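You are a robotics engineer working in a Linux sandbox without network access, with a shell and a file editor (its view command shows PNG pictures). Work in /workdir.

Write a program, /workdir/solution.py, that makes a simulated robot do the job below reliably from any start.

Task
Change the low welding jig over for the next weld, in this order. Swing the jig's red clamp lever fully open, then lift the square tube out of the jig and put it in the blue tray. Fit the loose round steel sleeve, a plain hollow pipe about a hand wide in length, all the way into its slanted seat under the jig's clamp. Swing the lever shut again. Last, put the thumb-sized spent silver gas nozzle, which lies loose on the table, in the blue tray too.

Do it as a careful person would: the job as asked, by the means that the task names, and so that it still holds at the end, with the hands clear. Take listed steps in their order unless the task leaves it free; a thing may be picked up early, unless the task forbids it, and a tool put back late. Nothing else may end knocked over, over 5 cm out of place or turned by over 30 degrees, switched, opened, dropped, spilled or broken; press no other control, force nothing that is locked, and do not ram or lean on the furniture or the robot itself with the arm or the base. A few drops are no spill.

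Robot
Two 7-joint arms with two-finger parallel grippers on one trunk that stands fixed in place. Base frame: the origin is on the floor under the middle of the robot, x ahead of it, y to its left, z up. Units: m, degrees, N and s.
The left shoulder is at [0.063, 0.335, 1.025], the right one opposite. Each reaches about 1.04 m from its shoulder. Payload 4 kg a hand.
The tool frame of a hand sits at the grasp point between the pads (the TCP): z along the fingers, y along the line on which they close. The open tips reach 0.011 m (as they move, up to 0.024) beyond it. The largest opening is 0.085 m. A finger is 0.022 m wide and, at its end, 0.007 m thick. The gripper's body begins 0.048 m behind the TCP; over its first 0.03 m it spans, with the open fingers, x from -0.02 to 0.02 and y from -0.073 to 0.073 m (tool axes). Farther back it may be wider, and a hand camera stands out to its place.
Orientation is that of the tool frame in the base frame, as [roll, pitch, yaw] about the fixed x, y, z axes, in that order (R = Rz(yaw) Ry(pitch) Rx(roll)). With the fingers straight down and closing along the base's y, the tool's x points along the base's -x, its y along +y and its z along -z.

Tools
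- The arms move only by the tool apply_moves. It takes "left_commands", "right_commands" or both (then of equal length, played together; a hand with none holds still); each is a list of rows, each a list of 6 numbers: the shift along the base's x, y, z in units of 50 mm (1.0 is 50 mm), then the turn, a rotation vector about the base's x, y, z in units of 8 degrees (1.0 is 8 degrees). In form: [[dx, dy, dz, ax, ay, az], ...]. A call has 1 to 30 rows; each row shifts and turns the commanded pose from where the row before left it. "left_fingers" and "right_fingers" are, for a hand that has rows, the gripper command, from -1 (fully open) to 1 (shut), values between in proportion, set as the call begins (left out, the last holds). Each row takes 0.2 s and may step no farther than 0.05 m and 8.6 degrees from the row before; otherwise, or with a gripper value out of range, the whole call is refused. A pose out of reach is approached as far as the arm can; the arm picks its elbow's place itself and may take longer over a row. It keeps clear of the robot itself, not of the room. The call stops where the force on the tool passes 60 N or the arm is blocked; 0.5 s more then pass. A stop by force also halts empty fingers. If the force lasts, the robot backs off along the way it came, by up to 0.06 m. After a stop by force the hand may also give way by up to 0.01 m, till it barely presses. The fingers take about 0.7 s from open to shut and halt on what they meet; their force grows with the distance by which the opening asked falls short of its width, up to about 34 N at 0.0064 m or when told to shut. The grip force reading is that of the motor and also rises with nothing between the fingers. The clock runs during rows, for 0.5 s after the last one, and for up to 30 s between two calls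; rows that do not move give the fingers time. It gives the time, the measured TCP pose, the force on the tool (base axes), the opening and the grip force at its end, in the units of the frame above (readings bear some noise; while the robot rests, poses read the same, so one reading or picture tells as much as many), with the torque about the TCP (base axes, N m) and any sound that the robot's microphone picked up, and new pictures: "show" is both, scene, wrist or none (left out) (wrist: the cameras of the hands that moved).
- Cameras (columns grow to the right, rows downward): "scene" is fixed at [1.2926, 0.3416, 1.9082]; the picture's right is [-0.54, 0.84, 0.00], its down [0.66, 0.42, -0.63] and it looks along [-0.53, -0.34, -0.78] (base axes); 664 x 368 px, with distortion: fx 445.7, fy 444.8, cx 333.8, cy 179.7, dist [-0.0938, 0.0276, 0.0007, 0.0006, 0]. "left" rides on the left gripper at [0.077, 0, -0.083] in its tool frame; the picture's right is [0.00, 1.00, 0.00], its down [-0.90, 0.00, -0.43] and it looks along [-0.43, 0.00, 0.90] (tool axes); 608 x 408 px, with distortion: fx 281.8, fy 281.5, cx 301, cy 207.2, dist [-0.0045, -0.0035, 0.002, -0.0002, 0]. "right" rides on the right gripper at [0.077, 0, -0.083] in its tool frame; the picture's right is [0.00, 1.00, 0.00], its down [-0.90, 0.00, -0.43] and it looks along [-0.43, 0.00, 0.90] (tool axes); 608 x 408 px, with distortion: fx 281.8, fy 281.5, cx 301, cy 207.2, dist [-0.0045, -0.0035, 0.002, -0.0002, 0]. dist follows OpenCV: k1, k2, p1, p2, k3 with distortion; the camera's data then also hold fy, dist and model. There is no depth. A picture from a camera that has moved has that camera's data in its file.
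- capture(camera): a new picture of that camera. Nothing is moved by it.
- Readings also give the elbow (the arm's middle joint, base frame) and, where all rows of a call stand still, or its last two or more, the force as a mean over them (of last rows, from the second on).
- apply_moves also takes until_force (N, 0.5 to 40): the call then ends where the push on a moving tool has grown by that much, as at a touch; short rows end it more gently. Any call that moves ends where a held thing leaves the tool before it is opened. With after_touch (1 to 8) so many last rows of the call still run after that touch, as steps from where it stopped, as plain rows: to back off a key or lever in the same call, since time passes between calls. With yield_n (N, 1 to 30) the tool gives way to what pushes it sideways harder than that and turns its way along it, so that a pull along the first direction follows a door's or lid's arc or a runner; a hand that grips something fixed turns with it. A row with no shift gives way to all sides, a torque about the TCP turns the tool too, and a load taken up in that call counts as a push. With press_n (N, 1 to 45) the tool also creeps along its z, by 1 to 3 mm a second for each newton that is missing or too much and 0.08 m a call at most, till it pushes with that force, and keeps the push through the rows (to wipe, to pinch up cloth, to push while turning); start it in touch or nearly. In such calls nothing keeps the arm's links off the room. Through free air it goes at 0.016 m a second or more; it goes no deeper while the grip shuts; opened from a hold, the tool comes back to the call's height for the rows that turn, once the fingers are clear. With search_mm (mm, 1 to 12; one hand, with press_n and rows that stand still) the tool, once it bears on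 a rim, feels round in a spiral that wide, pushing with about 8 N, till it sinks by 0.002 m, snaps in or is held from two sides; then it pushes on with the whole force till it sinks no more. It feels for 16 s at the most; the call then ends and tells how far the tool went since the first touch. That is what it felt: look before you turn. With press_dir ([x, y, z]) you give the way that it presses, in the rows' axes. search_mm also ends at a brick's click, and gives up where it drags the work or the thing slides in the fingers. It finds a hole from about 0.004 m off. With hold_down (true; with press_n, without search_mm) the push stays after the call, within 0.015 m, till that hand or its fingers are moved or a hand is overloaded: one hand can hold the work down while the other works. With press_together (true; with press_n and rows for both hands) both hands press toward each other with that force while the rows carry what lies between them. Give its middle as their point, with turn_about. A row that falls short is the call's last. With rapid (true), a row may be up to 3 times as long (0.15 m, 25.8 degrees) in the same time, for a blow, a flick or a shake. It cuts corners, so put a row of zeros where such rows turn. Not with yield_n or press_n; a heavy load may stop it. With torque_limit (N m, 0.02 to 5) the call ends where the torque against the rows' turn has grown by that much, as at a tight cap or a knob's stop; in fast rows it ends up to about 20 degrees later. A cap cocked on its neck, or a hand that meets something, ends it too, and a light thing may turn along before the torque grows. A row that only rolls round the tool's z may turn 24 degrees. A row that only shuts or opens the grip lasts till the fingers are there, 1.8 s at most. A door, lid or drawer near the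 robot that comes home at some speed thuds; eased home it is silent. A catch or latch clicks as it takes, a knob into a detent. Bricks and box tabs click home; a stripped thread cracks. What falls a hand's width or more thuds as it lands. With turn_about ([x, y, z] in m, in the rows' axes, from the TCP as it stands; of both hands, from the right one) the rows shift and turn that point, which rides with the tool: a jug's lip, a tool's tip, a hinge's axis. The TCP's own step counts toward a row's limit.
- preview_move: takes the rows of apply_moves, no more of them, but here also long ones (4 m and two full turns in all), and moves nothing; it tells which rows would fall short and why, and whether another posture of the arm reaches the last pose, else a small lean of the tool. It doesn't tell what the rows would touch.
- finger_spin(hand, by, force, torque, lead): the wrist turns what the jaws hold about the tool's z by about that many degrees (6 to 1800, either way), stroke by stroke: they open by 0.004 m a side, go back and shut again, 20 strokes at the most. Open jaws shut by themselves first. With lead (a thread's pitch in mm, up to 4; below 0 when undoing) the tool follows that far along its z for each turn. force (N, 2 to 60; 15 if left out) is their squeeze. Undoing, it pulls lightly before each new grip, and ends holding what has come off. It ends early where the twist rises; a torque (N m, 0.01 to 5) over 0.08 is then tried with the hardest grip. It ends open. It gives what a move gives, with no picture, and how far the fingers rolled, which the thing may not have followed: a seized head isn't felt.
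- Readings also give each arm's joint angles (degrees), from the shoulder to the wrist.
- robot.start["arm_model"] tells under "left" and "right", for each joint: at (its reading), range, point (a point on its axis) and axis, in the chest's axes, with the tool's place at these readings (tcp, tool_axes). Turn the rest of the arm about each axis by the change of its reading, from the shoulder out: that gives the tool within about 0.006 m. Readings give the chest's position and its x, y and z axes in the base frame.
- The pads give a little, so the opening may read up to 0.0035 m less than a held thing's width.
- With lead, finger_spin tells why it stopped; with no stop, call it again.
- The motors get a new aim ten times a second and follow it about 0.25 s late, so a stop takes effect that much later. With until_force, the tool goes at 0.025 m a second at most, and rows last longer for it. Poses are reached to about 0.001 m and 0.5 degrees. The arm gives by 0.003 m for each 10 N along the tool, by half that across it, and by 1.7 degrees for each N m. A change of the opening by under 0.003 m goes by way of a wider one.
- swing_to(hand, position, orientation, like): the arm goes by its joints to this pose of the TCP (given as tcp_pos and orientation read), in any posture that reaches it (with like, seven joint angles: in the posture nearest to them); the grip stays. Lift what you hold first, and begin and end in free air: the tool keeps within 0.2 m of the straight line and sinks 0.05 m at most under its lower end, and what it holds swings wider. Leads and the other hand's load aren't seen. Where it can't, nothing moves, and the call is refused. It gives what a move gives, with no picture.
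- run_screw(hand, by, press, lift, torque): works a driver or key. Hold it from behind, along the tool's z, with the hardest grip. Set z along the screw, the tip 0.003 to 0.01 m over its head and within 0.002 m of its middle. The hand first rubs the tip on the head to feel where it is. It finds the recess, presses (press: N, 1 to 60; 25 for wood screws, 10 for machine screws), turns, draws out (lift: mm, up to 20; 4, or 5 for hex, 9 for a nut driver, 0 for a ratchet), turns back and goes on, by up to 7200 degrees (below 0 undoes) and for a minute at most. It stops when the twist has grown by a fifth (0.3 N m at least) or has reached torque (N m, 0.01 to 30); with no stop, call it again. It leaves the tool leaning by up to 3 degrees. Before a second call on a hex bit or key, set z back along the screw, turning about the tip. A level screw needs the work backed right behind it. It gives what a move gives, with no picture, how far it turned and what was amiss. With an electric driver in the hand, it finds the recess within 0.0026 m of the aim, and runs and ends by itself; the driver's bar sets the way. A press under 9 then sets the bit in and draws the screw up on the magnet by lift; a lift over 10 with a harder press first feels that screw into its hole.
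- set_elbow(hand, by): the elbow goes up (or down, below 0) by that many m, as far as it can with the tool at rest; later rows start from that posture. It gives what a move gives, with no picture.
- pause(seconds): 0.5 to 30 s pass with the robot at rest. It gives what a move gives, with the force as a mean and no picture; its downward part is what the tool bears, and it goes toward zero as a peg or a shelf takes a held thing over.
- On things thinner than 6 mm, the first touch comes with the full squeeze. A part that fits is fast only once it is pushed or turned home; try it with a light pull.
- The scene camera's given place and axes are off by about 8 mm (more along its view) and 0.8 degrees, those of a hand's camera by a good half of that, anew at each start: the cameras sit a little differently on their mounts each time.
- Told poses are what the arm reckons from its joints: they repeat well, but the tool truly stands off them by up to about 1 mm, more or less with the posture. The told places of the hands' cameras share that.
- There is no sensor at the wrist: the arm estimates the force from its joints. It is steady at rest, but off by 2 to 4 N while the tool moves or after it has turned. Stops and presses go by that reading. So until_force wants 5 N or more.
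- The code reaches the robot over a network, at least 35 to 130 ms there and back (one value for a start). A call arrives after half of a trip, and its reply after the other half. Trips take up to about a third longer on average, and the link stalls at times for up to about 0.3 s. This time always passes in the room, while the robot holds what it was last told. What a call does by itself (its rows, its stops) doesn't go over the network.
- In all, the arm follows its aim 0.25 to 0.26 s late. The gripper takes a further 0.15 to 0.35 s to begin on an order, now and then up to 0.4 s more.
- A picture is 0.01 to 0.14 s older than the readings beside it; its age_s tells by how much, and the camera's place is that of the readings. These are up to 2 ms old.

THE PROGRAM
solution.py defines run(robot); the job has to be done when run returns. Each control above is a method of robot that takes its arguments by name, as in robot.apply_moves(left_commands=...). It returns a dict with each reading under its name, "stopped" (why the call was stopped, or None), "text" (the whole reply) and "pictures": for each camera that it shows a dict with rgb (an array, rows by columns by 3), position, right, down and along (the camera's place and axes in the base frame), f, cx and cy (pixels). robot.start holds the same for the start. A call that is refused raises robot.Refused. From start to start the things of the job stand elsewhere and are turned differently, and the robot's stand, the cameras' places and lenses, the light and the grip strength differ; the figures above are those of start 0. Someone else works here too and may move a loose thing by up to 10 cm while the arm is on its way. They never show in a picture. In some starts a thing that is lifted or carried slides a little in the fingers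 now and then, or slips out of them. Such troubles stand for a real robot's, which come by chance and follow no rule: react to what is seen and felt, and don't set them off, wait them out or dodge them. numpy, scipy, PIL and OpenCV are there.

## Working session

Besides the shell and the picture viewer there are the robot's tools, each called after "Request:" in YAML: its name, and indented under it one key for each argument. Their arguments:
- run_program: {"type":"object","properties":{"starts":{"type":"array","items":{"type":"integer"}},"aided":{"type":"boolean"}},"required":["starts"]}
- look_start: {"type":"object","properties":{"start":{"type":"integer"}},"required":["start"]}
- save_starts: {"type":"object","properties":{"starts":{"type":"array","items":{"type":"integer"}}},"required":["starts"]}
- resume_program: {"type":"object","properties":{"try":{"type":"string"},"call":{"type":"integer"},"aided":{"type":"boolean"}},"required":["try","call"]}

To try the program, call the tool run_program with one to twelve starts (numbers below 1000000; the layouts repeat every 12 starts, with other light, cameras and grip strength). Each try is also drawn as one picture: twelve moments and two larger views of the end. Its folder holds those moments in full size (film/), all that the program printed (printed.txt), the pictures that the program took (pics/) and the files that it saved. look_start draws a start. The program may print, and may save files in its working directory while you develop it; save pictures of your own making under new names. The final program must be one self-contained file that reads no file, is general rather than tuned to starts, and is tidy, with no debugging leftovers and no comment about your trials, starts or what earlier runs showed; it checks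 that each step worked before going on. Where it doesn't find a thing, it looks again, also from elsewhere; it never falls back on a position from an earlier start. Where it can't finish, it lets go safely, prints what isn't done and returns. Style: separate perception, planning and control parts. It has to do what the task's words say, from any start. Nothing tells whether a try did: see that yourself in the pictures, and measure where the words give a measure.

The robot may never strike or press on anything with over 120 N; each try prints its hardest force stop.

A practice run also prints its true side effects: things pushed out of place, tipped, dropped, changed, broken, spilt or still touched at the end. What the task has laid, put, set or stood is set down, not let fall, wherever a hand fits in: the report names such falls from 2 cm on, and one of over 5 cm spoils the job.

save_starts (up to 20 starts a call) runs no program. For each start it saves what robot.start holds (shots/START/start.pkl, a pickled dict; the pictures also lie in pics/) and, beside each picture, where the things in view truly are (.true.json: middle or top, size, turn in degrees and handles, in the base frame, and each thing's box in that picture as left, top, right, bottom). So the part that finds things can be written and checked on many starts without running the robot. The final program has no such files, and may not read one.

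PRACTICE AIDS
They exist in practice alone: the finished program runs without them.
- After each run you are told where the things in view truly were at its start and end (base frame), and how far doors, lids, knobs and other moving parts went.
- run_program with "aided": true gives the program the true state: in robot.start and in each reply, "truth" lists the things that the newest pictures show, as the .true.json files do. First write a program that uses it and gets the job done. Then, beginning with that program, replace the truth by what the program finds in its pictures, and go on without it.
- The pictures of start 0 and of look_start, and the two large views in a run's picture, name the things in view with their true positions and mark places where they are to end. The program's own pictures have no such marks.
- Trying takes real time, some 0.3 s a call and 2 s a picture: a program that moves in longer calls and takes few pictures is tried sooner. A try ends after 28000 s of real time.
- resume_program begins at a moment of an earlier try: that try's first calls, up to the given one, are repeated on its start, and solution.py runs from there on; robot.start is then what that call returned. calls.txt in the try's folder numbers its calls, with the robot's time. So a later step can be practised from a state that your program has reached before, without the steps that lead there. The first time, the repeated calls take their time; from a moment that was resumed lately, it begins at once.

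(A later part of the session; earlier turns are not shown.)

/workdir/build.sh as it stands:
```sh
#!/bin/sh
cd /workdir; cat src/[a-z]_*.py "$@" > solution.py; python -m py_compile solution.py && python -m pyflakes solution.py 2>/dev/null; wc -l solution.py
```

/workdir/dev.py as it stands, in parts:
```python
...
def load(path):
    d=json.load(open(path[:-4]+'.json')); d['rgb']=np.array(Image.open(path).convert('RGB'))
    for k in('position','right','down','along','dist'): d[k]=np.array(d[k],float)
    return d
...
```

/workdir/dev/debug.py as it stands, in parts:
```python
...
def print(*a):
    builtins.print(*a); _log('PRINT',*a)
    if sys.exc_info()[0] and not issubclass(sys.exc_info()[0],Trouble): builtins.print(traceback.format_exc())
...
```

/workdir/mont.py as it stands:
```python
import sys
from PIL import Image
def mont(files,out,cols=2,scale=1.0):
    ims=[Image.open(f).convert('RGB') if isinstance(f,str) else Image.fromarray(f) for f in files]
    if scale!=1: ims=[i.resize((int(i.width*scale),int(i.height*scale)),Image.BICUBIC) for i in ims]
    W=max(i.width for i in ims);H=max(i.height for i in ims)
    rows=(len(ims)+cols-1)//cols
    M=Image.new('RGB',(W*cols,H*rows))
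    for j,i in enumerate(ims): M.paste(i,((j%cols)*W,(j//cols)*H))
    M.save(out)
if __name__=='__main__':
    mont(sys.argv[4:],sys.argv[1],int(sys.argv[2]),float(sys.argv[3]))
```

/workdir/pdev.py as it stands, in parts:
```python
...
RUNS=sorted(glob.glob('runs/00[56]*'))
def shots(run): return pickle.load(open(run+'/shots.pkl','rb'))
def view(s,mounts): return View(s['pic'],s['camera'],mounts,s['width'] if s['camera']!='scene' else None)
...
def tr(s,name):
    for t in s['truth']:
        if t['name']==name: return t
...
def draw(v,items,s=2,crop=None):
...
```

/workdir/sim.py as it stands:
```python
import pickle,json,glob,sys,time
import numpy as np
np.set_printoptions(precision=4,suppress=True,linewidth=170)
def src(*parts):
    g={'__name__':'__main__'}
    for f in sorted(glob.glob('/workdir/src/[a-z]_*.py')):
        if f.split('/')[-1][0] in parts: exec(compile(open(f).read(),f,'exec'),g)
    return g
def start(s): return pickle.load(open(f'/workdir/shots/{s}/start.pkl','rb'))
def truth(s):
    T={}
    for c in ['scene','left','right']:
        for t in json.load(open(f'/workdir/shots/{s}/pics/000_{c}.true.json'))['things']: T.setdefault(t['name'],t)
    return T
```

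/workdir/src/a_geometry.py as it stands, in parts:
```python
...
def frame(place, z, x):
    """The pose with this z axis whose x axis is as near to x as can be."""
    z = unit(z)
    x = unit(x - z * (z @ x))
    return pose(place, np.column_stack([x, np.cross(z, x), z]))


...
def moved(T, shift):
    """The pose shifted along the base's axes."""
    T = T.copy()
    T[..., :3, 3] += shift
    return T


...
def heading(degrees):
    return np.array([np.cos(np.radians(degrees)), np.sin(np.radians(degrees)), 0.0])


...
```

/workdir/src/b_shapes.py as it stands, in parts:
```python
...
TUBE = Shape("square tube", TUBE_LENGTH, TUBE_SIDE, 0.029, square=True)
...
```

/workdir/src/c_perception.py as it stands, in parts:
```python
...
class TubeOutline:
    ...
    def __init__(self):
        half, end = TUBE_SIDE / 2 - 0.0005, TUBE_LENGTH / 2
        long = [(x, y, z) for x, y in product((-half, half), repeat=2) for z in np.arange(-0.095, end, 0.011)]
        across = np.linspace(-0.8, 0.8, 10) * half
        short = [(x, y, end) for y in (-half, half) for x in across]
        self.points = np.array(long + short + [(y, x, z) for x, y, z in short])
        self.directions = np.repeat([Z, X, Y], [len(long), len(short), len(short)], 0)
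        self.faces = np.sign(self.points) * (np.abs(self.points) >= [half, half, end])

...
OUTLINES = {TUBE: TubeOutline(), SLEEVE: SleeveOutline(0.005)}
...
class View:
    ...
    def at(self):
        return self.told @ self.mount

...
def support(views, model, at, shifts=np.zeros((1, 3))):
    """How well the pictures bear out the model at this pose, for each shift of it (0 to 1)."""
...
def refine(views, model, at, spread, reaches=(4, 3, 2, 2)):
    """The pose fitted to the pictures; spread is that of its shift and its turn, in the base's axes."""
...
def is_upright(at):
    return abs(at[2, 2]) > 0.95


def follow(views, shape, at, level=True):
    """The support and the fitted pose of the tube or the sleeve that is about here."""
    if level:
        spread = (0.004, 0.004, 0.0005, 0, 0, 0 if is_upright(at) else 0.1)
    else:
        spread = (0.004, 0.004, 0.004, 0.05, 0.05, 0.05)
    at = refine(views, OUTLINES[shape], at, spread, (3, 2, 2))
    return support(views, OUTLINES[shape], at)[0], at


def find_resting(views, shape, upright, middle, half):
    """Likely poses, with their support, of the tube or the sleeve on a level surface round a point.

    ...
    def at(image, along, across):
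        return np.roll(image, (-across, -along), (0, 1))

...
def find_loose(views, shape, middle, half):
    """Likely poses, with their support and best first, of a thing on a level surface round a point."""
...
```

```bash
cd /workdir && grep -E "^  =|PRINT|REFUSED|insert|set_down" runs/007_start8/log.txt | grep -v "joint_way" | cut -c1-250
```

```text
  = rank 500 (0.361, opt0.00) 0.2s
  = rank 500 (0.315, opt0.00) 0.2s
  = find_jig [[0.742, -0.0736, 0.698] z[0.0, 0.0, 1.0] yaw0.0] 2.2s
  = rank 500 (0.557, opt0.00) 0.2s
  = rank 359 (0.478, opt0.00) 0.1s
  = rank 500 (0.736, opt0.00) 0.2s
  = rank 500 (0.639, opt0.00) 0.2s
  = rank 473 (1.097, opt0.60) 0.1s
  = rank 500 (0.657, opt0.00) 0.2s
  = rank 500 (0.295, opt0.00) 0.1s
  = survey_jig ([[0.7364, -0.0727, 0.705] z[0.0, 0.0, 1.0] yaw0.0], {'right': '[[-0.0029, -0.0059, -0.0064] z[0.004, 0.0, 1.0] yaw0.1]', 'left': '[[-0.0017, 0.0016, 0.0025] z[-0.0, 0.002, 1.0] yaw0.2]'}) 3.1s
  = find_tray [[0.3146, 0.2906, 0.705] z[0.0, 0.0, 1.0] yaw88.0] 2.0s
  = rank 500 (0.346, opt0.00) 0.1s
  = find_loose ((0.574, [[0.3623, -0.2548, 0.755] z[0.0, 0.0, 1.0] yaw0.0]), (0.400, [[0.5324, -0.1721, 0.7234] z[-0.062, 0.998, 0.0] yaw0.0]), (0.376, [[0.5317, -0.1517, 0.7235] z[0.06, 0.998, 0.0] yaw0.0]), (0.362, [[0.2142, -0.1197, 0.7235] z[-0.0
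  = rank 500 (0.669, opt0.00) 0.1s
  = find_loose ((0.677, [[0.3622, -0.2548, 0.755] z[0.0, 0.0, 1.0] yaw0.0]), (0.208, [[0.3647, -0.2843, 0.7236] z[-0.073, 0.997, 0.0] yaw0.0]), (0.195, [[0.3926, -0.2749, 0.7235] z[-0.999, 0.045, 0.0] yaw0.0]), (0.172, [[0.3621, -0.2557, 0.7235] z[0.
  = pin_down [[0.3622, -0.2548, 0.755] z[0.0, 0.0, 1.0] yaw0.0] 0.4s
  = rank 500 (0.527, opt0.00) 0.2s
  = rank 62 (0.918, opt0.00) 0.2s
  = lever_angle -0.652 0.0s
  = lever_angle 52.368 0.0s
  = rank 500 (0.782, opt0.00) 0.3s
  = rank 86 (2.711, opt1.00) 0.3s
  = is_still_at True 0.1s
  = find_tray [[0.3166, 0.2883, 0.705] z[0.0, 0.0, 1.0] yaw88.5] 3.1s
stow/set_down/move l t 183.7 [0.3653, 0.3005, 0.7625] [179.9, -20.1, -92.0] F [0.2, 0.9, -5.5] w 0.04 q [-15, 37, -2, 131, 133, -25, -29]  
stow/set_down/feel l t 187.3 [0.3655, 0.3004, 0.7375] [179.9, -20.1, -92.0] F [-1.2, -1.6, -3.5] w 0.04 q [-18, 42, -5, 131, 129, -20, -24] stopped in row 15 (left hand): the force on the tool changed by as much as was asked; the commanded pose now l
stow/set_down/fingers l t 188.7 [0.3656, 0.3004, 0.7376] [179.9, -20.1, -92.0] F [-1.0, -1.7, 0.0] w 0.0605 q [-18, 42, -5, 131, 129, -20, -24]  
  = rank 500 (1.773, opt1.20) 0.2s
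  = find_loose ((0.587, [[0.3668, 0.3145, 0.7289] z[0.05, 0.999, 0.0] yaw0.0]), (0.483, [[0.1847, 0.3466, 0.7289] z[0.003, 1.0, 0.0] yaw0.0]), (0.435, [[0.1865, 0.3866, 0.729] z[0.041, 0.999, 0.0] yaw0.0]), (0.408, [[0.1828, 0.2651, 0.7289] z[0.011, 
  = rank 344 (1.192, opt0.00) 2.0s
  = is_still_at True 0.1s
  = is_still_at True 0.1s
shot 21 left fit_sleeve/insert/measured
  = sleeve_in_hand [[-0.0217, -0.0001, 0.0109] z[0.87, -0.005, -0.493] yaw-90.3] 0.7s
fit_sleeve/insert/carry/move l t 234.8 [0.6175, 0.048, 0.8836] [120.2, -41.4, 48.2] F [0.5, -1.3, -0.6] w 0.0375 q [13, 51, -25, 126, -17, -67, -22]  
shot 22 left fit_sleeve/insert/measured
  = sleeve_in_hand [[-0.0214, 0.0001, 0.0106] z[0.871, -0.005, -0.492] yaw-90.2] 0.8s
fit_sleeve/insert/carry/move l t 237.7 [0.7376, 0.0425, 0.8841] [119.8, -41.2, 48.9] F [0.4, -0.9, -1.9] w 0.0375 q [10, 54, -23, 106, -13, -48, -20]  
shot 23 left fit_sleeve/insert/measured
  = sleeve_in_hand [[-0.0209, -0.0001, 0.0108] z[0.864, -0.004, -0.503] yaw-90.2] 0.8s
fit_sleeve/insert/carry/move l t 240.1 [0.7375, 0.0195, 0.8579] [120.8, -41.2, 47.8] F [0.8, -0.6, -1.2] w 0.0375 q [12, 58, -22, 103, -14, -49, -19]  
fit_sleeve/insert/settle/move l t 240.8 [0.7372, 0.0198, 0.8583] [120.3, -41.0, 48.1] F [1.1, -1.0, -1.9] w 0.0375 q [12, 58, -22, 103, -14, -49, -20]  
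fit_sleeve/insert/feel l t 244.1 [0.738, 0.0081, 0.8452] [120.3, -41.2, 48.2] F [-0.5, 0.7, -1.4] w 0.0375 q [14, 60, -22, 102, -14, -50, -19] stopped in row 13 (left hand): the force on the tool changed by as much as was asked; the commanded pose no
fit_sleeve/insert/feel l t 246.9 [0.7371, 0.0117, 0.8425] [119.5, -40.8, 48.5] F [-0.3, -4.5, 0.2] w 0.0375 q [13, 60, -22, 102, -13, -51, -20]  
fit_sleeve/insert/fingers l t 249.1 [0.7372, 0.0116, 0.8424] [119.5, -40.8, 48.5] F [-1.3, 0.2, -0.1] w 0.052 q [13, 60, -22, 102, -13, -51, -20]  
  = rank 500 (0.249, opt0.00) 0.1s
  = sleeve_at_seat [[0.7364, -0.0056, 0.8237] z[0.015, 0.661, 0.75] yaw-0.4] 0.2s
  = rank 500 (0.788, opt0.00) 0.2s
  = rank 74 (0.956, opt0.00) 0.2s
  = lever_angle 52.900 0.0s
  = lever_angle -0.517 0.0s
  = rank 500 (0.708, opt0.00) 0.3s
  = rank 500 (0.382, opt0.00) 0.4s
  = find_loose ((0.833, [[0.6584, 0.1823, 0.716] z[-0.914, 0.407, 0.0] yaw0.0]), (0.831, [[0.7564, -0.0827, 0.716] z[-0.407, 0.914, 0.0] yaw0.0]), (0.664, [[0.7714, 0.1963, 0.716] z[-0.208, 0.978, 0.0] yaw0.0]), (0.603, [[0.7714, 0.2313, 0.716] z[0.2
  = rank 500 (1.067, opt0.00) 0.1s
  = find_loose ((0.811, [[0.6564, 0.1853, 0.716] z[-0.951, 0.309, 0.0] yaw0.0])) 0.1s
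  = pin_down [[0.6564, 0.1853, 0.716] z[-0.951, 0.309, 0.0] yaw0.0] 0.1s
  = rank 20 (4.418, opt1.91) 0.2s
  = is_still_at True 0.1s
  = find_tray [[0.3176, 0.2896, 0.705] z[0.0, 0.0, 1.0] yaw88.4] 3.1s
stow/set_down/move l t 366.1 [0.2696, 0.3738, 0.7649] [168.4, -29.4, -57.1] F [-0.4, 0.4, 0.2] w 0.0205 q [-85, 58, -54, 138, 43, 25, 59]  
stow/set_down/feel l t 369.6 [0.2702, 0.3737, 0.7411] [168.4, -29.4, -57.2] F [0.1, 0.7, -0.2] w 0.0205 q [-82, 60, -48, 138, 47, 20, 58] stopped in row 14 (left hand): the force on the tool changed by as much as was asked; the commanded pose now l 
stow/set_down/fingers l t 371.1 [0.2702, 0.3736, 0.7411] [168.4, -29.4, -57.7] F [-0.3, 0.2, -0.4] w 0.0405 q [-82, 60, -48, 138, 47, 20, 58]  
  = rank 500 (1.584, opt1.25) 0.2s
  = find_loose ((0.818, [[0.2716, 0.3596, 0.72] z[-0.407, 0.914, 0.0] yaw0.0]), (0.633, [[0.1956, 0.4186, 0.72] z[-0.208, 0.978, 0.0] yaw0.0]), (0.538, [[0.1946, 0.3626, 0.72] z[0.208, 0.978, 0.0] yaw0.0]), (0.394, [[0.1946, 0.3116, 0.72] z[0.0, 1.0,
  = rank 500 (0.468, opt0.00) 0.3s
PRINT The jig is changed over.
```

View /workdir/runs/007_start8/film.png

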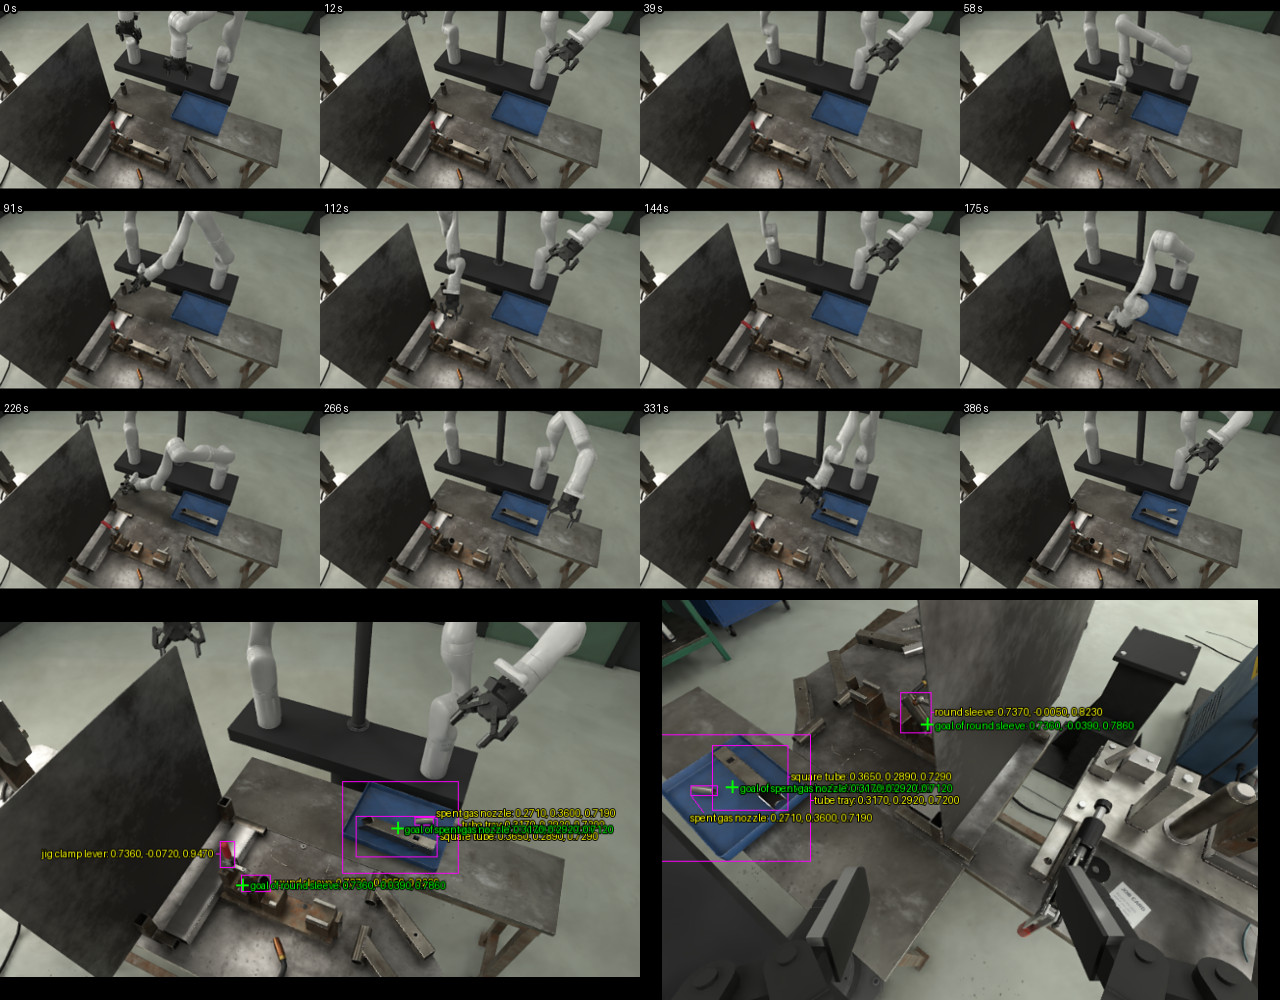

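```bash
cd /workdir && cat > t10.py <<'E'
from pdev import *
CAL=pickle.load(open('cal.pkl','rb')); ims=[]
for run in RUNS:
    S=shots(run); j,m=CAL[run]
    T=[s for s in S if s['tag']=='tray']
    if not T: continue
    t=tr(T[0],'square tube'); v=view(T[0],m); c=np.array(t['centre']); true=frame(c,-heading(t['yaw']),Z)
    F=find_loose([v],TUBE,np.r_[c[:2]+0.01,j[2,3]+0.004],0.06)
    off=(F[0][1][:3,3]-c)@true[:3,2]; print(run,round(off*1000),round(F[0][0],2),round(follow([v],TUBE,true)[0],2))
    if abs(off)>0.01 and len(ims)<4: ims.append(draw(v,[(OUTLINES[TUBE],true),(OUTLINES[TUBE],F[0][1])],3,400)[200:600])
mont(ims,'viz/m.png',2)
E
python t10.py
```

```text
runs/005_start1 0 0.63 0.63
runs/005_start2 1 0.64 0.63
runs/005_start3 1 0.53 0.53
runs/005_start5 1 0.62 0.63
runs/005_start6 1 0.44 0.44
runs/005_start7 22 0.61 0.64
runs/006_start10 26 0.67 0.69
runs/006_start11 22 0.63 0.62
runs/006_start12 1 0.67 0.64
runs/006_start13 23 0.69 0.68
runs/006_start14 1 0.66 0.66
runs/006_start15 0 0.54 0.53
runs/006_start16 22 0.65 0.68
runs/006_start6 15 0.47 0.44
runs/006_start8 2 0.61 0.63
runs/006_start9 1 0.49 0.49
```

View /workdir/viz/m.png

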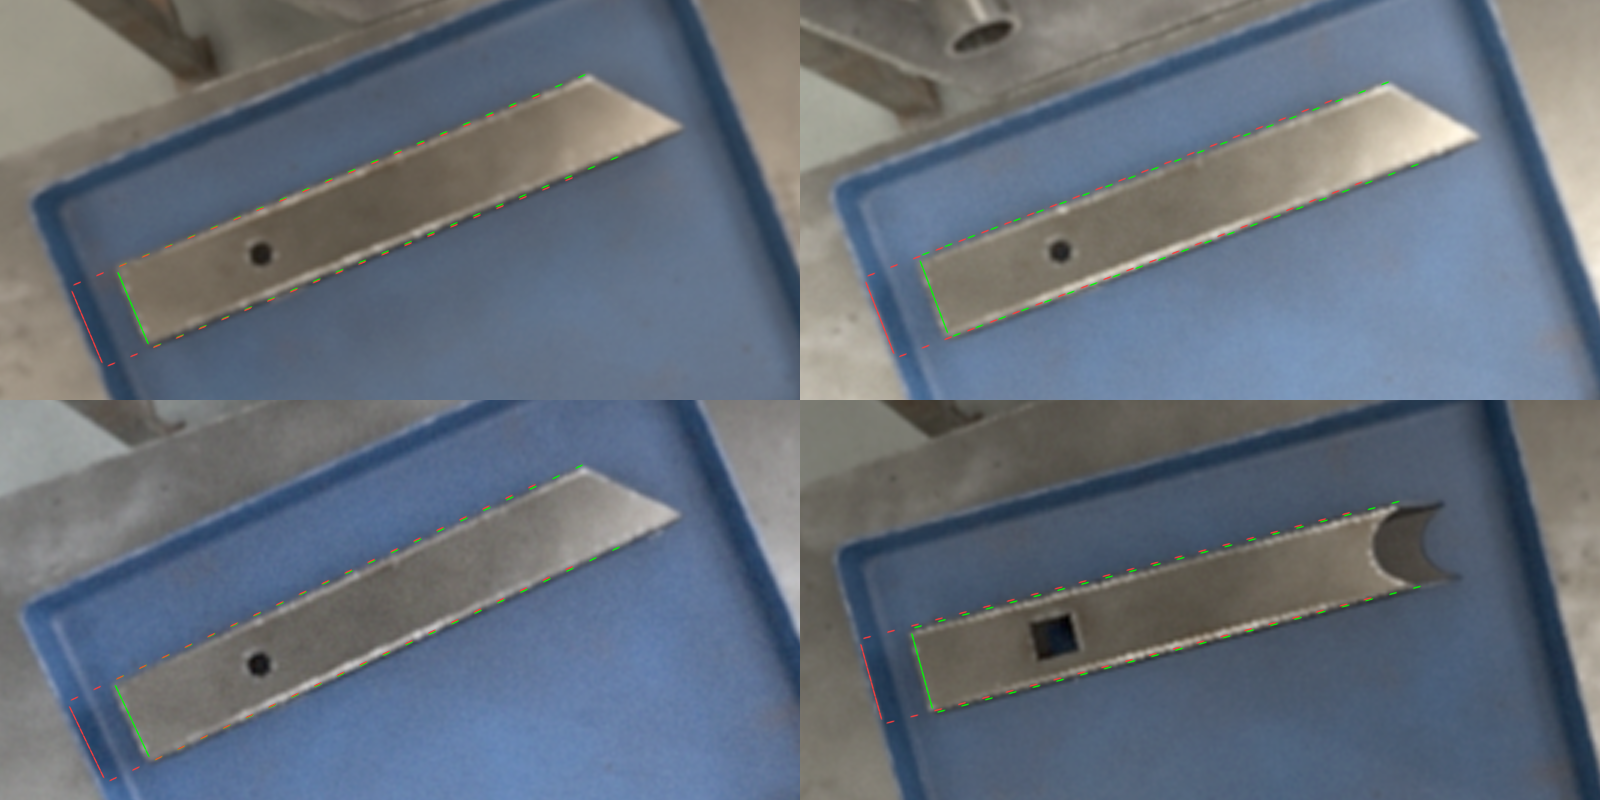

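```bash
cd /workdir && python - <<'E'
def sub(path, old, new, count=1):
    s=open(path).read()
    assert old in s, (path, old)
    open(path,'w').write(s.replace(old,new,count))
p='src/c_perception.py'
sub(p,'np.arange(-0.095, end, 0.011)','np.arange(-0.108, end, 0.008)')
sub(p,'np.linspace(-0.8, 0.8, 10) * half','np.linspace(-0.7, 0.7, 5) * half')
sub(p,'''    at = refine(views, OUTLINES[shape], at, spread, (3, 2, 2))
    return support(views, OUTLINES[shape], at)[0], at
''','''    at = refine(views, OUTLINES[shape], at, spread, (3, 2, 2))
    slides = np.zeros(1) if is_upright(at) else np.arange(-0.12, 0.12, 0.003) * shape.length
    shifts = slides[:, None] * at[:3, 2]
    scores = support(views, OUTLINES[shape], at, shifts)
    return scores.max(), moved(at, shifts[scores.argmax()])
''')
sub(p,'slides = np.zeros(1) if is_upright(at) else np.arange(-0.12, 0.12, 0.003) * shape.length','slides = np.arange(-0.03, 0.03, 0.001) if shape is TUBE else np.zeros(1)')
E
python t10.py; python t9.py | cut -c1-100
```

```text
runs/005_start1 0 0.67 0.64
runs/005_start2 0 0.64 0.63
runs/005_start3 0 0.51 0.51
runs/005_start5 2 0.62 0.64
runs/005_start6 3 0.48 0.47
runs/005_start7 2 0.68 0.65
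runs/006_start10 2 0.7 0.69
runs/006_start11 2 0.69 0.67
runs/006_start12 3 0.67 0.64
runs/006_start13 1 0.69 0.7
runs/006_start14 0 0.65 0.63
runs/006_start15 1 0.56 0.55
runs/006_start16 0 0.64 0.67
runs/006_start6 2 0.49 0.47
runs/006_start8 2 0.62 0.62
runs/006_start9 1 0.48 0.49
start1 tube 0.57/0.12 | jig 0.51 empty 0.16 | tray 0.67 [-1.2 -0.1] /[0.54] | sleeve 0.66/0.46 | noz
start2 tube 0.44/0.12 | jig 0.50 empty 0.20 | tray 0.64 [1.2 0.1] /[0.4] | sleeve 0.70/0.44 | noz [1
start3 tube 0.44/0.13 | jig 0.51 empty 0.17 | tray 0.51 [ 0.5 -0.1] /[0.4] | sleeve 0.68/0.35 | noz 
start5 tube 0.42/0.12 | jig 0.50 empty 0.13 | tray 0.62 [1.3 2. ] /[0.37] | sleeve 0.67/0.40 | noz [
start7 tube 0.49/0.13 | jig 0.51 empty 0.19 | tray 0.68 [1.2 2. ] /[0.43] | sleeve 0.66/0.38 | noz [
start10 tube 0.48/0.13 | jig 0.50 empty 0.19 | tray 0.70 [0.8 2. ] /[0.43] | sleeve 0.71/0.43 | noz 
start11 tube 0.44/0.12 | jig 0.51 empty 0.16 | tray 0.69 [-0.3  2.3] /[0.46] | sleeve 0.59/0.31 | no
start12 tube 0.43/0.12 | jig 0.51 empty 0.15 | tray 0.67 [1.4 3. ] /[0.42] | sleeve 0.69/0.48 | noz 
start13 tube 0.57/0.17 | jig 0.51 empty 0.19 | tray 0.69 [-0.6  1. ] /[0.46] | sleeve 0.69/0.36 | no
start14 tube 0.44/0.12 | jig 0.48 empty 0.12 | tray 0.65 [ 1.8 -0. ] /[0.39] | sleeve 0.73/0.41 | no
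start15 tube 0.38/0.14 | jig 0.49 empty 0.17 | tray 0.56 [0.1 0.9] /[0.37] | sleeve 0.65/0.43 | noz 
start16 tube 0.51/0.13 | jig 0.52 empty 0.20 | tray 0.64 [-1.   0.2] /[0.53] | sleeve 0.68/0.38 | no
start6 tube 0.44/0.15 | jig 0.47 empty 0.19 | tray 0.49 [-1.2  2. ] /[0.39] | sleeve 0.62/0.55 | noz
start8 tube 0.45/0.05 | jig 0.51 empty 0.16 | tray 0.62 [1.6 2. ] /[0.29] | sleeve 0.65/0.37 | noz [
start9 tube 0.42/0.13 | jig 0.49 empty 0.18 | tray 0.48 [0.5 0.6] /[0.37] | sleeve 0.66/0.40 | noz [Traceback (most recent call last):
  File "/workdir/t10.py", line 11, in <module>
    mont(ims,'viz/m.png',2)
    ~~~~^^^^^^^^^^^^^^^^^^^
  File "/workdir/mont.py", line 6, in mont
    W=max(i.width for i in ims);H=max(i.height for i in ims)
ValueError: max() iterable argument is empty
```

```bash
cd /workdir && ./build.sh dev/debug.py
```

```text
1899 solution.py
```

Request:
run_program:
  starts: [21,22,23,24,25,26,27,28,29,30,31,32]

```text
start 21: the program ran to its end; ended at 367 s after 170 calls; force stops 0; side effects: none; picture: runs/008_start21/film.png
truly, at the start (base frame, m): jig clamp lever middle [0.836, -0.172, 0.947], turned to -0.0 degrees (shut 0.0, open 55.0); square tube middle [0.836, 0.01, 0.817], turned -90.0 degrees; tube tray middle [0.46, 0.12, 0.72], turned -90.0 degrees; round sleeve middle [0.498, -0.309, 0.755], turned -46.0 degrees; sleeve seat top [0.836, -0.139, 0.786], turned -90.0 degrees; spent gas nozzle middle [0.758, 0.085, 0.715], turned -109.0 degrees
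truly, at the end (base frame, m): jig clamp lever middle [0.836, -0.172, 0.947], turned to -0.0 degrees (shut 0.0, open 55.0); square tube middle [0.409, 0.12, 0.729], turned -90.0 degrees; tube tray middle [0.46, 0.12, 0.72], turned -90.0 degrees; round sleeve middle [0.836, -0.105, 0.823], turned 11.0 degrees; sleeve seat top [0.836, -0.139, 0.786], turned -90.0 degrees; spent gas nozzle middle [0.507, 0.117, 0.719], turned -108.0 degrees
truly, parts that move: jig clamp lever turns from 0 (shut) to 55 (open) degrees: -0 at the start, -0 to 55 on the way, -0 at the end; jig clamp arm turns from -1 (shut) to 97 (open) degrees: 0 at the start, 0 to 95 on the way, -0 at the end; side clamp lever turns from 0 (shut) to 110 (open) degrees: -0 at the start, -0 to -0 on the way, -0 at the end; torch trigger turns from 0 (shut) to 8 (open) degrees: -0 at the start, -0 to -0 on the way, -0 at the end; side clamp ram slides from -1 (shut) to 51 (open) mm: -0 at the start, -0 to -0 on the way, -0 at the end
The jig is changed over.

start 22: the program ran to its end; ended at 378 s after 164 calls; force stops 0; side effects: none; picture: runs/008_start22/film.png
truly, at the start (base frame, m): jig clamp lever middle [0.836, -0.072, 0.947], turned to -0.0 degrees (shut 0.0, open 55.0); square tube middle [0.836, 0.111, 0.817], turned -90.0 degrees; tube tray middle [0.46, 0.22, 0.72], turned -90.0 degrees; round sleeve middle [0.451, -0.26, 0.755], turned -28.0 degrees; sleeve seat top [0.836, -0.039, 0.786], turned -90.0 degrees; spent gas nozzle middle [0.758, 0.185, 0.715], turned -109.0 degrees; nut middle [0.614, 0.032, 0.709], turned -80.0 degrees; wire offcut middle [0.672, 0.182, 0.707], turned -90.0 degrees; wire offcut middle [0.677, 0.099, 0.707], turned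 -90.0 degrees
truly, at the end (base frame, m): jig clamp lever middle [0.836, -0.072, 0.947], turned to 0.0 degrees (shut 0.0, open 55.0); square tube middle [0.51, 0.219, 0.729], turned -90.0 degrees; tube tray middle [0.46, 0.22, 0.72], turned -90.0 degrees; round sleeve middle [0.837, -0.005, 0.823], turned 39.0 degrees; sleeve seat top [0.836, -0.039, 0.786], turned -90.0 degrees; spent gas nozzle middle [0.415, 0.15, 0.719], turned -63.0 degrees
truly, parts that move: jig clamp lever turns from 0 (shut) to 55 (open) degrees: -0 at the start, -0 to 55 on the way, 0 at the end; jig clamp arm turns from -1 (shut) to 97 (open) degrees: 0 at the start, 0 to 95 on the way, -0 at the end; side clamp lever turns from 0 (shut) to 110 (open) degrees: -0 at the start, -0 to -0 on the way, -0 at the end; torch trigger turns from 0 (shut) to 8 (open) degrees: -0 at the start, -0 to -0 on the way, -0 at the end; side clamp ram slides from -1 (shut) to 51 (open) mm: -0 at the start, -0 to -0 on the way, -0 at the end
The jig is changed over.

start 23: the program ran to its end; ended at 385 s after 172 calls; force stops 0; side effects: none; picture: runs/008_start23/film.png
truly, at the start (base frame, m): jig clamp lever middle [0.786, -0.222, 0.947], turned to -0.0 degrees (shut 0.0, open 55.0); square tube middle [0.786, -0.04, 0.817], turned -90.0 degrees; tube tray middle [0.382, 0.128, 0.72], turned -85.0 degrees; round sleeve middle [0.316, -0.252, 0.755], turned 120.0 degrees; sleeve seat top [0.786, -0.189, 0.786], turned -90.0 degrees; spent gas nozzle middle [0.708, 0.035, 0.715], turned -109.0 degrees; welded bracket middle [0.677, 0.224, 0.725], turned -125.0 degrees
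truly, at the end (base frame, m): jig clamp lever middle [0.786, -0.222, 0.947], turned to 0.0 degrees (shut 0.0, open 55.0); square tube middle [0.429, 0.137, 0.729], turned -85.0 degrees; tube tray middle [0.382, 0.128, 0.72], turned -85.0 degrees; round sleeve middle [0.786, -0.155, 0.823], turned -143.0 degrees; sleeve seat top [0.786, -0.189, 0.786], turned -90.0 degrees; spent gas nozzle middle [0.343, 0.05, 0.719], turned -63.0 degrees
truly, parts that move: jig clamp lever turns from 0 (shut) to 55 (open) degrees: -0 at the start, -0 to 55 on the way, 0 at the end; jig clamp arm turns from -1 (shut) to 97 (open) degrees: 0 at the start, 0 to 95 on the way, -0 at the end; torch trigger turns from 0 (shut) to 8 (open) degrees: -0 at the start, -0 to -0 on the way, -0 at the end; side clamp lever turns from 0 (shut) to 110 (open) degrees: -0 at the start, -0 to -0 on the way, -0 at the end; side clamp ram slides from -1 (shut) to 51 (open) mm: -0 at the start, -0 to -0 on the way, -0 at the end
The jig is changed over.

start 24: the program ran to its end; ended at 391 s after 170 calls; force stops 0; side effects: none; picture: runs/008_start24/film.png
truly, at the start (base frame, m): jig clamp lever middle [0.936, -0.172, 0.947], turned to -0.0 degrees (shut 0.0, open 55.0); square tube middle [0.936, 0.01, 0.817], turned -90.0 degrees; tube tray middle [0.56, 0.12, 0.72], turned -90.0 degrees; round sleeve middle [0.504, -0.376, 0.755], turned 29.0 degrees; sleeve seat top [0.936, -0.139, 0.786], turned -90.0 degrees; spent gas nozzle middle [0.858, 0.085, 0.715], turned -109.0 degrees
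truly, at the end (base frame, m): jig clamp lever middle [0.936, -0.172, 0.947], turned to 0.0 degrees (shut 0.0, open 55.0); square tube middle [0.513, 0.118, 0.729], turned -90.0 degrees; tube tray middle [0.56, 0.12, 0.72], turned -90.0 degrees; round sleeve middle [0.936, -0.105, 0.823], turned 89.0 degrees; sleeve seat top [0.936, -0.139, 0.786], turned -90.0 degrees; spent gas nozzle middle [0.607, 0.119, 0.719], turned -108.0 degrees
truly, parts that move: jig clamp lever turns from 0 (shut) to 55 (open) degrees: -0 at the start, -0 to 55 on the way, 0 at the end; jig clamp arm turns from -1 (shut) to 97 (open) degrees: 0 at the start, -0.1 to 95 on the way, -0 at the end; side clamp lever turns from 0 (shut) to 110 (open) degrees: -0 at the start, -0 to -0 on the way, -0 at the end; torch trigger turns from 0 (shut) to 8 (open) degrees: -0 at the start, -0 to -0 on the way, -0 at the end; side clamp ram slides from -1 (shut) to 51 (open) mm: -0 at the start, -0 to -0 on the way, -0 at the end
The jig is changed over.

start 25: the program ran to its end; ended at 391 s after 174 calls; force stops 0; side effects: none; picture: runs/008_start25/film.png
truly, at the start (base frame, m): jig clamp lever middle [0.736, -0.072, 0.947], turned to -0.0 degrees (shut 0.0, open 55.0); square tube middle [0.736, 0.111, 0.817], turned -90.0 degrees; tube tray middle [0.324, 0.304, 0.72], turned -95.0 degrees; round sleeve middle [0.439, -0.273, 0.755], turned -22.0 degrees; sleeve seat top [0.736, -0.039, 0.786], turned -90.0 degrees; spent gas nozzle middle [0.658, 0.185, 0.715], turned -109.0 degrees; right spatter screen middle [0.816, -0.214, 1.041], turned 180.0 degrees; jig clamp arm middle [0.736, -0.034, 0.873], turned to 0.0 degrees (shut -1.0, open 97.0);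 wire offcut middle [0.572, 0.182, 0.707], turned -90.0 degrees; nut middle [0.514, 0.032, 0.709], turned -80.0 degrees; wire offcut middle [0.577, 0.099, 0.707], turned -90.0 degrees; wire offcut middle [0.567, -0.014, 0.707], turned -90.0 degrees
truly, at the end (base frame, m): jig clamp lever middle [0.736, -0.072, 0.947], turned to -0.0 degrees (shut 0.0, open 55.0); square tube middle [0.372, 0.299, 0.729], turned -95.0 degrees; tube tray middle [0.324, 0.304, 0.72], turned -95.0 degrees; round sleeve middle [0.737, -0.005, 0.823], turned 18.0 degrees; sleeve seat top [0.736, -0.039, 0.786], turned -90.0 degrees; spent gas nozzle middle [0.283, 0.375, 0.719], turned -152.0 degrees
truly, parts that move: jig clamp lever turns from 0 (shut) to 55 (open) degrees: -0 at the start, -0 to 55 on the way, -0 at the end; jig clamp arm turns from -1 (shut) to 97 (open) degrees: 0 at the start, -0.1 to 95 on the way, -0 at the end; torch trigger turns from 0 (shut) to 8 (open) degrees: -0 at the start, -0 to -0 on the way, -0 at the end; side clamp lever turns from 0 (shut) to 110 (open) degrees: -0 at the start, -0 to -0 on the way, -0 at the end; side clamp ram slides from -1 (shut) to 51 (open) mm: -0 at the start, -0 to -0 on the way, -0 at the end
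The jig is changed over.

start 26: the program ran to its end; ended at 367 s after 167 calls; force stops 0; side effects: none; picture: runs/008_start26/film.png
truly, at the start (base frame, m): jig clamp lever middle [0.886, -0.122, 0.947], turned to -0.0 degrees (shut 0.0, open 55.0); square tube middle [0.886, 0.06, 0.817], turned -90.0 degrees; tube tray middle [0.51, 0.17, 0.72], turned -90.0 degrees; round sleeve middle [0.592, -0.074, 0.755], turned -102.0 degrees; sleeve seat top [0.886, -0.089, 0.786], turned -90.0 degrees; spent gas nozzle middle [0.808, 0.135, 0.715], turned -109.0 degrees
truly, at the end (base frame, m): jig clamp lever middle [0.886, -0.122, 0.947], turned to -0.0 degrees (shut 0.0, open 55.0); square tube middle [0.463, 0.17, 0.729], turned -90.0 degrees; tube tray middle [0.51, 0.17, 0.72], turned -90.0 degrees; round sleeve middle [0.886, -0.055, 0.822], turned -90.0 degrees; sleeve seat top [0.886, -0.089, 0.786], turned -90.0 degrees; spent gas nozzle middle [0.558, 0.169, 0.719], turned -108.0 degrees
truly, parts that move: jig clamp lever turns from 0 (shut) to 55 (open) degrees: -0 at the start, -0 to 55 on the way, -0 at the end; jig clamp arm turns from -1 (shut) to 97 (open) degrees: 0 at the start, 0 to 95 on the way, -0 at the end; side clamp lever turns from 0 (shut) to 110 (open) degrees: -0 at the start, -0 to -0 on the way, -0 at the end; torch trigger turns from 0 (shut) to 8 (open) degrees: -0 at the start, -0 to -0 on the way, -0 at the end; side clamp ram slides from -1 (shut) to 51 (open) mm: -0 at the start, -0 to -0 on the way, -0 at the end
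The jig is changed over.

start 27: the program ran to its end; ended at 368 s after 161 calls; force stops 0; side effects: none; picture: runs/008_start27/film.png
truly, at the start (base frame, m): jig clamp lever middle [0.886, -0.122, 0.947], turned to -0.0 degrees (shut 0.0, open 55.0); square tube middle [0.886, 0.06, 0.817], turned -90.0 degrees; tube tray middle [0.484, 0.205, 0.72], turned -95.0 degrees; round sleeve middle [0.482, -0.193, 0.755], turned 37.0 degrees; sleeve seat top [0.886, -0.089, 0.786], turned -90.0 degrees; spent gas nozzle middle [0.808, 0.135, 0.715], turned -109.0 degrees
truly, at the end (base frame, m): jig clamp lever middle [0.886, -0.122, 0.947], turned to 0.0 degrees (shut 0.0, open 55.0); square tube middle [0.437, 0.208, 0.729], turned -95.0 degrees; tube tray middle [0.484, 0.205, 0.72], turned -95.0 degrees; round sleeve middle [0.888, -0.055, 0.823], turned 120.0 degrees; sleeve seat top [0.886, -0.089, 0.786], turned -90.0 degrees; spent gas nozzle middle [0.529, 0.2, 0.719], turned -108.0 degrees
truly, parts that move: jig clamp lever turns from 0 (shut) to 55 (open) degrees: -0 at the start, -0 to 55 on the way, 0 at the end; jig clamp arm turns from -1 (shut) to 97 (open) degrees: 0 at the start, 0 to 95 on the way, -0 at the end; side clamp lever turns from 0 (shut) to 110 (open) degrees: -0 at the start, -0 to -0 on the way, -0 at the end; torch trigger turns from 0 (shut) to 8 (open) degrees: -0 at the start, -0 to -0 on the way, -0 at the end; side clamp ram slides from -1 (shut) to 51 (open) mm: -0 at the start, -0 to -0 on the way, -0 at the end
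The jig is changed over.

start 28: the program ran to its end; ended at 375 s after 160 calls; force stops 0; side effects: none; picture: runs/008_start28/film.png
truly, at the start (base frame, m): jig clamp lever middle [0.836, -0.072, 0.947], turned to -0.0 degrees (shut 0.0, open 55.0); square tube middle [0.836, 0.111, 0.817], turned -90.0 degrees; tube tray middle [0.439, 0.198, 0.72], turned 82.0 degrees; round sleeve middle [0.452, -0.057, 0.755], turned 117.0 degrees; sleeve seat top [0.836, -0.039, 0.786], turned -90.0 degrees; spent gas nozzle middle [0.758, 0.185, 0.715], turned -109.0 degrees; nut middle [0.614, 0.032, 0.709], turned -80.0 degrees
truly, at the end (base frame, m): jig clamp lever middle [0.836, -0.072, 0.947], turned to 0.0 degrees (shut 0.0, open 55.0); square tube middle [0.488, 0.192, 0.729], turned -98.0 degrees; tube tray middle [0.439, 0.198, 0.72], turned 82.0 degrees; round sleeve middle [0.835, -0.005, 0.823], turned 104.0 degrees; sleeve seat top [0.836, -0.039, 0.786], turned -90.0 degrees; spent gas nozzle middle [0.385, 0.136, 0.719], turned -62.0 degrees
truly, parts that move: jig clamp lever turns from 0 (shut) to 55 (open) degrees: -0 at the start, -0 to 55 on the way, 0 at the end; jig clamp arm turns from -1 (shut) to 97 (open) degrees: 0 at the start, -0.1 to 95 on the way, -0 at the end; torch trigger turns from 0 (shut) to 8 (open) degrees: -0 at the start, -0 to -0 on the way, -0 at the end; side clamp lever turns from 0 (shut) to 110 (open) degrees: -0 at the start, -0 to -0 on the way, -0 at the end; side clamp ram slides from -1 (shut) to 51 (open) mm: -0 at the start, -0 to -0 on the way, -0 at the end
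The jig is changed over.

start 29: the program ran to its end; ended at 369 s after 171 calls; force stops 0; side effects: none; picture: runs/008_start29/film.png
truly, at the start (base frame, m): jig clamp lever middle [0.886, -0.172, 0.947], turned to -0.0 degrees (shut 0.0, open 55.0); square tube middle [0.886, 0.01, 0.817], turned -90.0 degrees; tube tray middle [0.51, 0.12, 0.72], turned -90.0 degrees; round sleeve middle [0.417, -0.329, 0.755], turned 5.0 degrees; sleeve seat top [0.886, -0.139, 0.786], turned -90.0 degrees; spent gas nozzle middle [0.808, 0.085, 0.715], turned -109.0 degrees
truly, at the end (base frame, m): jig clamp lever middle [0.886, -0.172, 0.947], turned to 0.0 degrees (shut 0.0, open 55.0); square tube middle [0.563, 0.123, 0.729], turned -90.0 degrees; tube tray middle [0.51, 0.12, 0.72], turned -90.0 degrees; round sleeve middle [0.886, -0.105, 0.823], turned 56.0 degrees; sleeve seat top [0.886, -0.139, 0.786], turned -90.0 degrees; spent gas nozzle middle [0.467, 0.122, 0.719], turned -107.0 degrees
truly, parts that move: jig clamp lever turns from 0 (shut) to 55 (open) degrees: -0 at the start, -0 to 55 on the way, 0 at the end; jig clamp arm turns from -1 (shut) to 97 (open) degrees: 0 at the start, 0 to 95 on the way, -0 at the end; torch trigger turns from 0 (shut) to 8 (open) degrees: -0 at the start, -0 to -0 on the way, -0 at the end; side clamp ram slides from -1 (shut) to 51 (open) mm: -0 at the start, -0 to -0 on the way, -0 at the end; side clamp lever turns from 0 (shut) to 110 (open) degrees: -0 at the start, -0 to -0 on the way, -0 at the end
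The jig is changed over.

start 30: the program ran to its end; ended at 365 s after 166 calls; force stops 0; side effects: none; picture: runs/008_start30/film.png
truly, at the start (base frame, m): jig clamp lever middle [0.836, -0.172, 0.947], turned to -0.0 degrees (shut 0.0, open 55.0); square tube middle [0.836, 0.01, 0.817], turned -90.0 degrees; tube tray middle [0.46, 0.12, 0.72], turned -90.0 degrees; round sleeve middle [0.565, -0.256, 0.755], turned 62.0 degrees; sleeve seat top [0.836, -0.139, 0.786], turned -90.0 degrees; spent gas nozzle middle [0.758, 0.085, 0.715], turned -109.0 degrees; right spatter screen middle [0.916, -0.314, 1.041], turned 180.0 degrees
truly, at the end (base frame, m): jig clamp lever middle [0.836, -0.172, 0.947], turned to 0.0 degrees (shut 0.0, open 55.0); square tube middle [0.41, 0.125, 0.729], turned -91.0 degrees; tube tray middle [0.46, 0.12, 0.72], turned -90.0 degrees; round sleeve middle [0.837, -0.105, 0.823], turned 113.0 degrees; sleeve seat top [0.836, -0.139, 0.786], turned -90.0 degrees; spent gas nozzle middle [0.504, 0.123, 0.719], turned -109.0 degrees
truly, parts that move: jig clamp lever turns from 0 (shut) to 55 (open) degrees: -0 at the start, -0 to 55 on the way, 0 at the end; jig clamp arm turns from -1 (shut) to 97 (open) degrees: 0 at the start, 0 to 95 on the way, -0 at the end; torch trigger turns from 0 (shut) to 8 (open) degrees: -0 at the start, -0 to -0 on the way, -0 at the end; side clamp lever turns from 0 (shut) to 110 (open) degrees: -0 at the start, -0 to -0 on the way, -0 at the end; side clamp ram slides from -1 (shut) to 51 (open) mm: -0 at the start, -0 to -0 on the way, -0 at the end
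The jig is changed over.

start 31: the program ran to its end; ended at 368 s after 156 calls; force stops 0; side effects: none; picture: runs/008_start31/film.png
truly, at the start (base frame, m): jig clamp lever middle [0.836, -0.122, 0.947], turned to -0.0 degrees (shut 0.0, open 55.0); square tube middle [0.836, 0.06, 0.817], turned -90.0 degrees; tube tray middle [0.458, 0.258, 0.72], turned 93.0 degrees; round sleeve middle [0.474, -0.048, 0.755], turned -27.0 degrees; sleeve seat top [0.836, -0.089, 0.786], turned -90.0 degrees; spent gas nozzle middle [0.758, 0.135, 0.715], turned -109.0 degrees
truly, at the end (base frame, m): jig clamp lever middle [0.836, -0.122, 0.947], turned to 0.0 degrees (shut 0.0, open 55.0); square tube middle [0.51, 0.264, 0.729], turned -87.0 degrees; tube tray middle [0.458, 0.258, 0.72], turned 93.0 degrees; round sleeve middle [0.837, -0.055, 0.823], turned -32.0 degrees; sleeve seat top [0.836, -0.089, 0.786], turned -90.0 degrees; spent gas nozzle middle [0.415, 0.259, 0.719], turned -153.0 degrees
truly, parts that move: jig clamp lever turns from 0 (shut) to 55 (open) degrees: -0 at the start, -0 to 55 on the way, 0 at the end; jig clamp arm turns from -1 (shut) to 97 (open) degrees: 0 at the start, 0 to 95 on the way, -0 at the end; side clamp ram slides from -1 (shut) to 51 (open) mm: -0 at the start, -0 to -0 on the way, -0 at the end; side clamp lever turns from 0 (shut) to 110 (open) degrees: -0 at the start, -0 to -0 on the way, -0 at the end; torch trigger turns from 0 (shut) to 8 (open) degrees: -0 at the start, -0 to -0 on the way, -0 at the end
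The jig is changed over.

start 32: the program ran to its end; ended at 379 s after 164 calls; force stops 0; side effects: none; picture: runs/008_start32/film.png
truly, at the start (base frame, m): jig clamp lever middle [0.736, -0.072, 0.947], turned to -0.0 degrees (shut 0.0, open 55.0); square tube middle [0.736, 0.111, 0.817], turned -90.0 degrees; tube tray middle [0.317, 0.292, 0.72], turned -92.0 degrees; round sleeve middle [0.362, -0.255, 0.755], turned 46.0 degrees; sleeve seat top [0.736, -0.039, 0.786], turned -90.0 degrees; spent gas nozzle middle [0.658, 0.185, 0.715], turned -109.0 degrees; nut middle [0.514, 0.032, 0.709], turned -80.0 degrees; wire offcut middle [0.572, 0.182, 0.707], turned -90.0 degrees; wire offcut middle [0.577, 0.099, 0.707], turned -90.0 degrees; jig clamp arm middle [0.736, -0.034, 0.873], turned to 0.0 degrees (shut -1.0, open 97.0); wire offcut middle [0.567, -0.014, 0.707], turned -90.0 degrees; welded bracket middle [0.627, 0.374, 0.725], turned -125.0 degrees
truly, at the end (base frame, m): jig clamp lever middle [0.736, -0.072, 0.947], turned to 0.0 degrees (shut 0.0, open 55.0); square tube middle [0.365, 0.291, 0.729], turned -92.0 degrees; tube tray middle [0.317, 0.292, 0.72], turned -92.0 degrees; round sleeve middle [0.737, -0.005, 0.823], turned 145.0 degrees; sleeve seat top [0.736, -0.039, 0.786], turned -90.0 degrees; spent gas nozzle middle [0.273, 0.36, 0.719], turned -152.0 degrees
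truly, parts that move: jig clamp lever turns from 0 (shut) to 55 (open) degrees: -0 at the start, -0 to 55 on the way, 0 at the end; jig clamp arm turns from -1 (shut) to 97 (open) degrees: 0 at the start, 0 to 95 on the way, -0 at the end; torch trigger turns from 0 (shut) to 8 (open) degrees: -0 at the start, -0 to -0 on the way, -0 at the end; side clamp lever turns from 0 (shut) to 110 (open) degrees: -0 at the start, -0 to -0 on the way, -0 at the end; side clamp ram slides from -1 (shut) to 51 (open) mm: -0 at the start, -0 to -0 on the way, -0 at the end
The jig is changed over.
```

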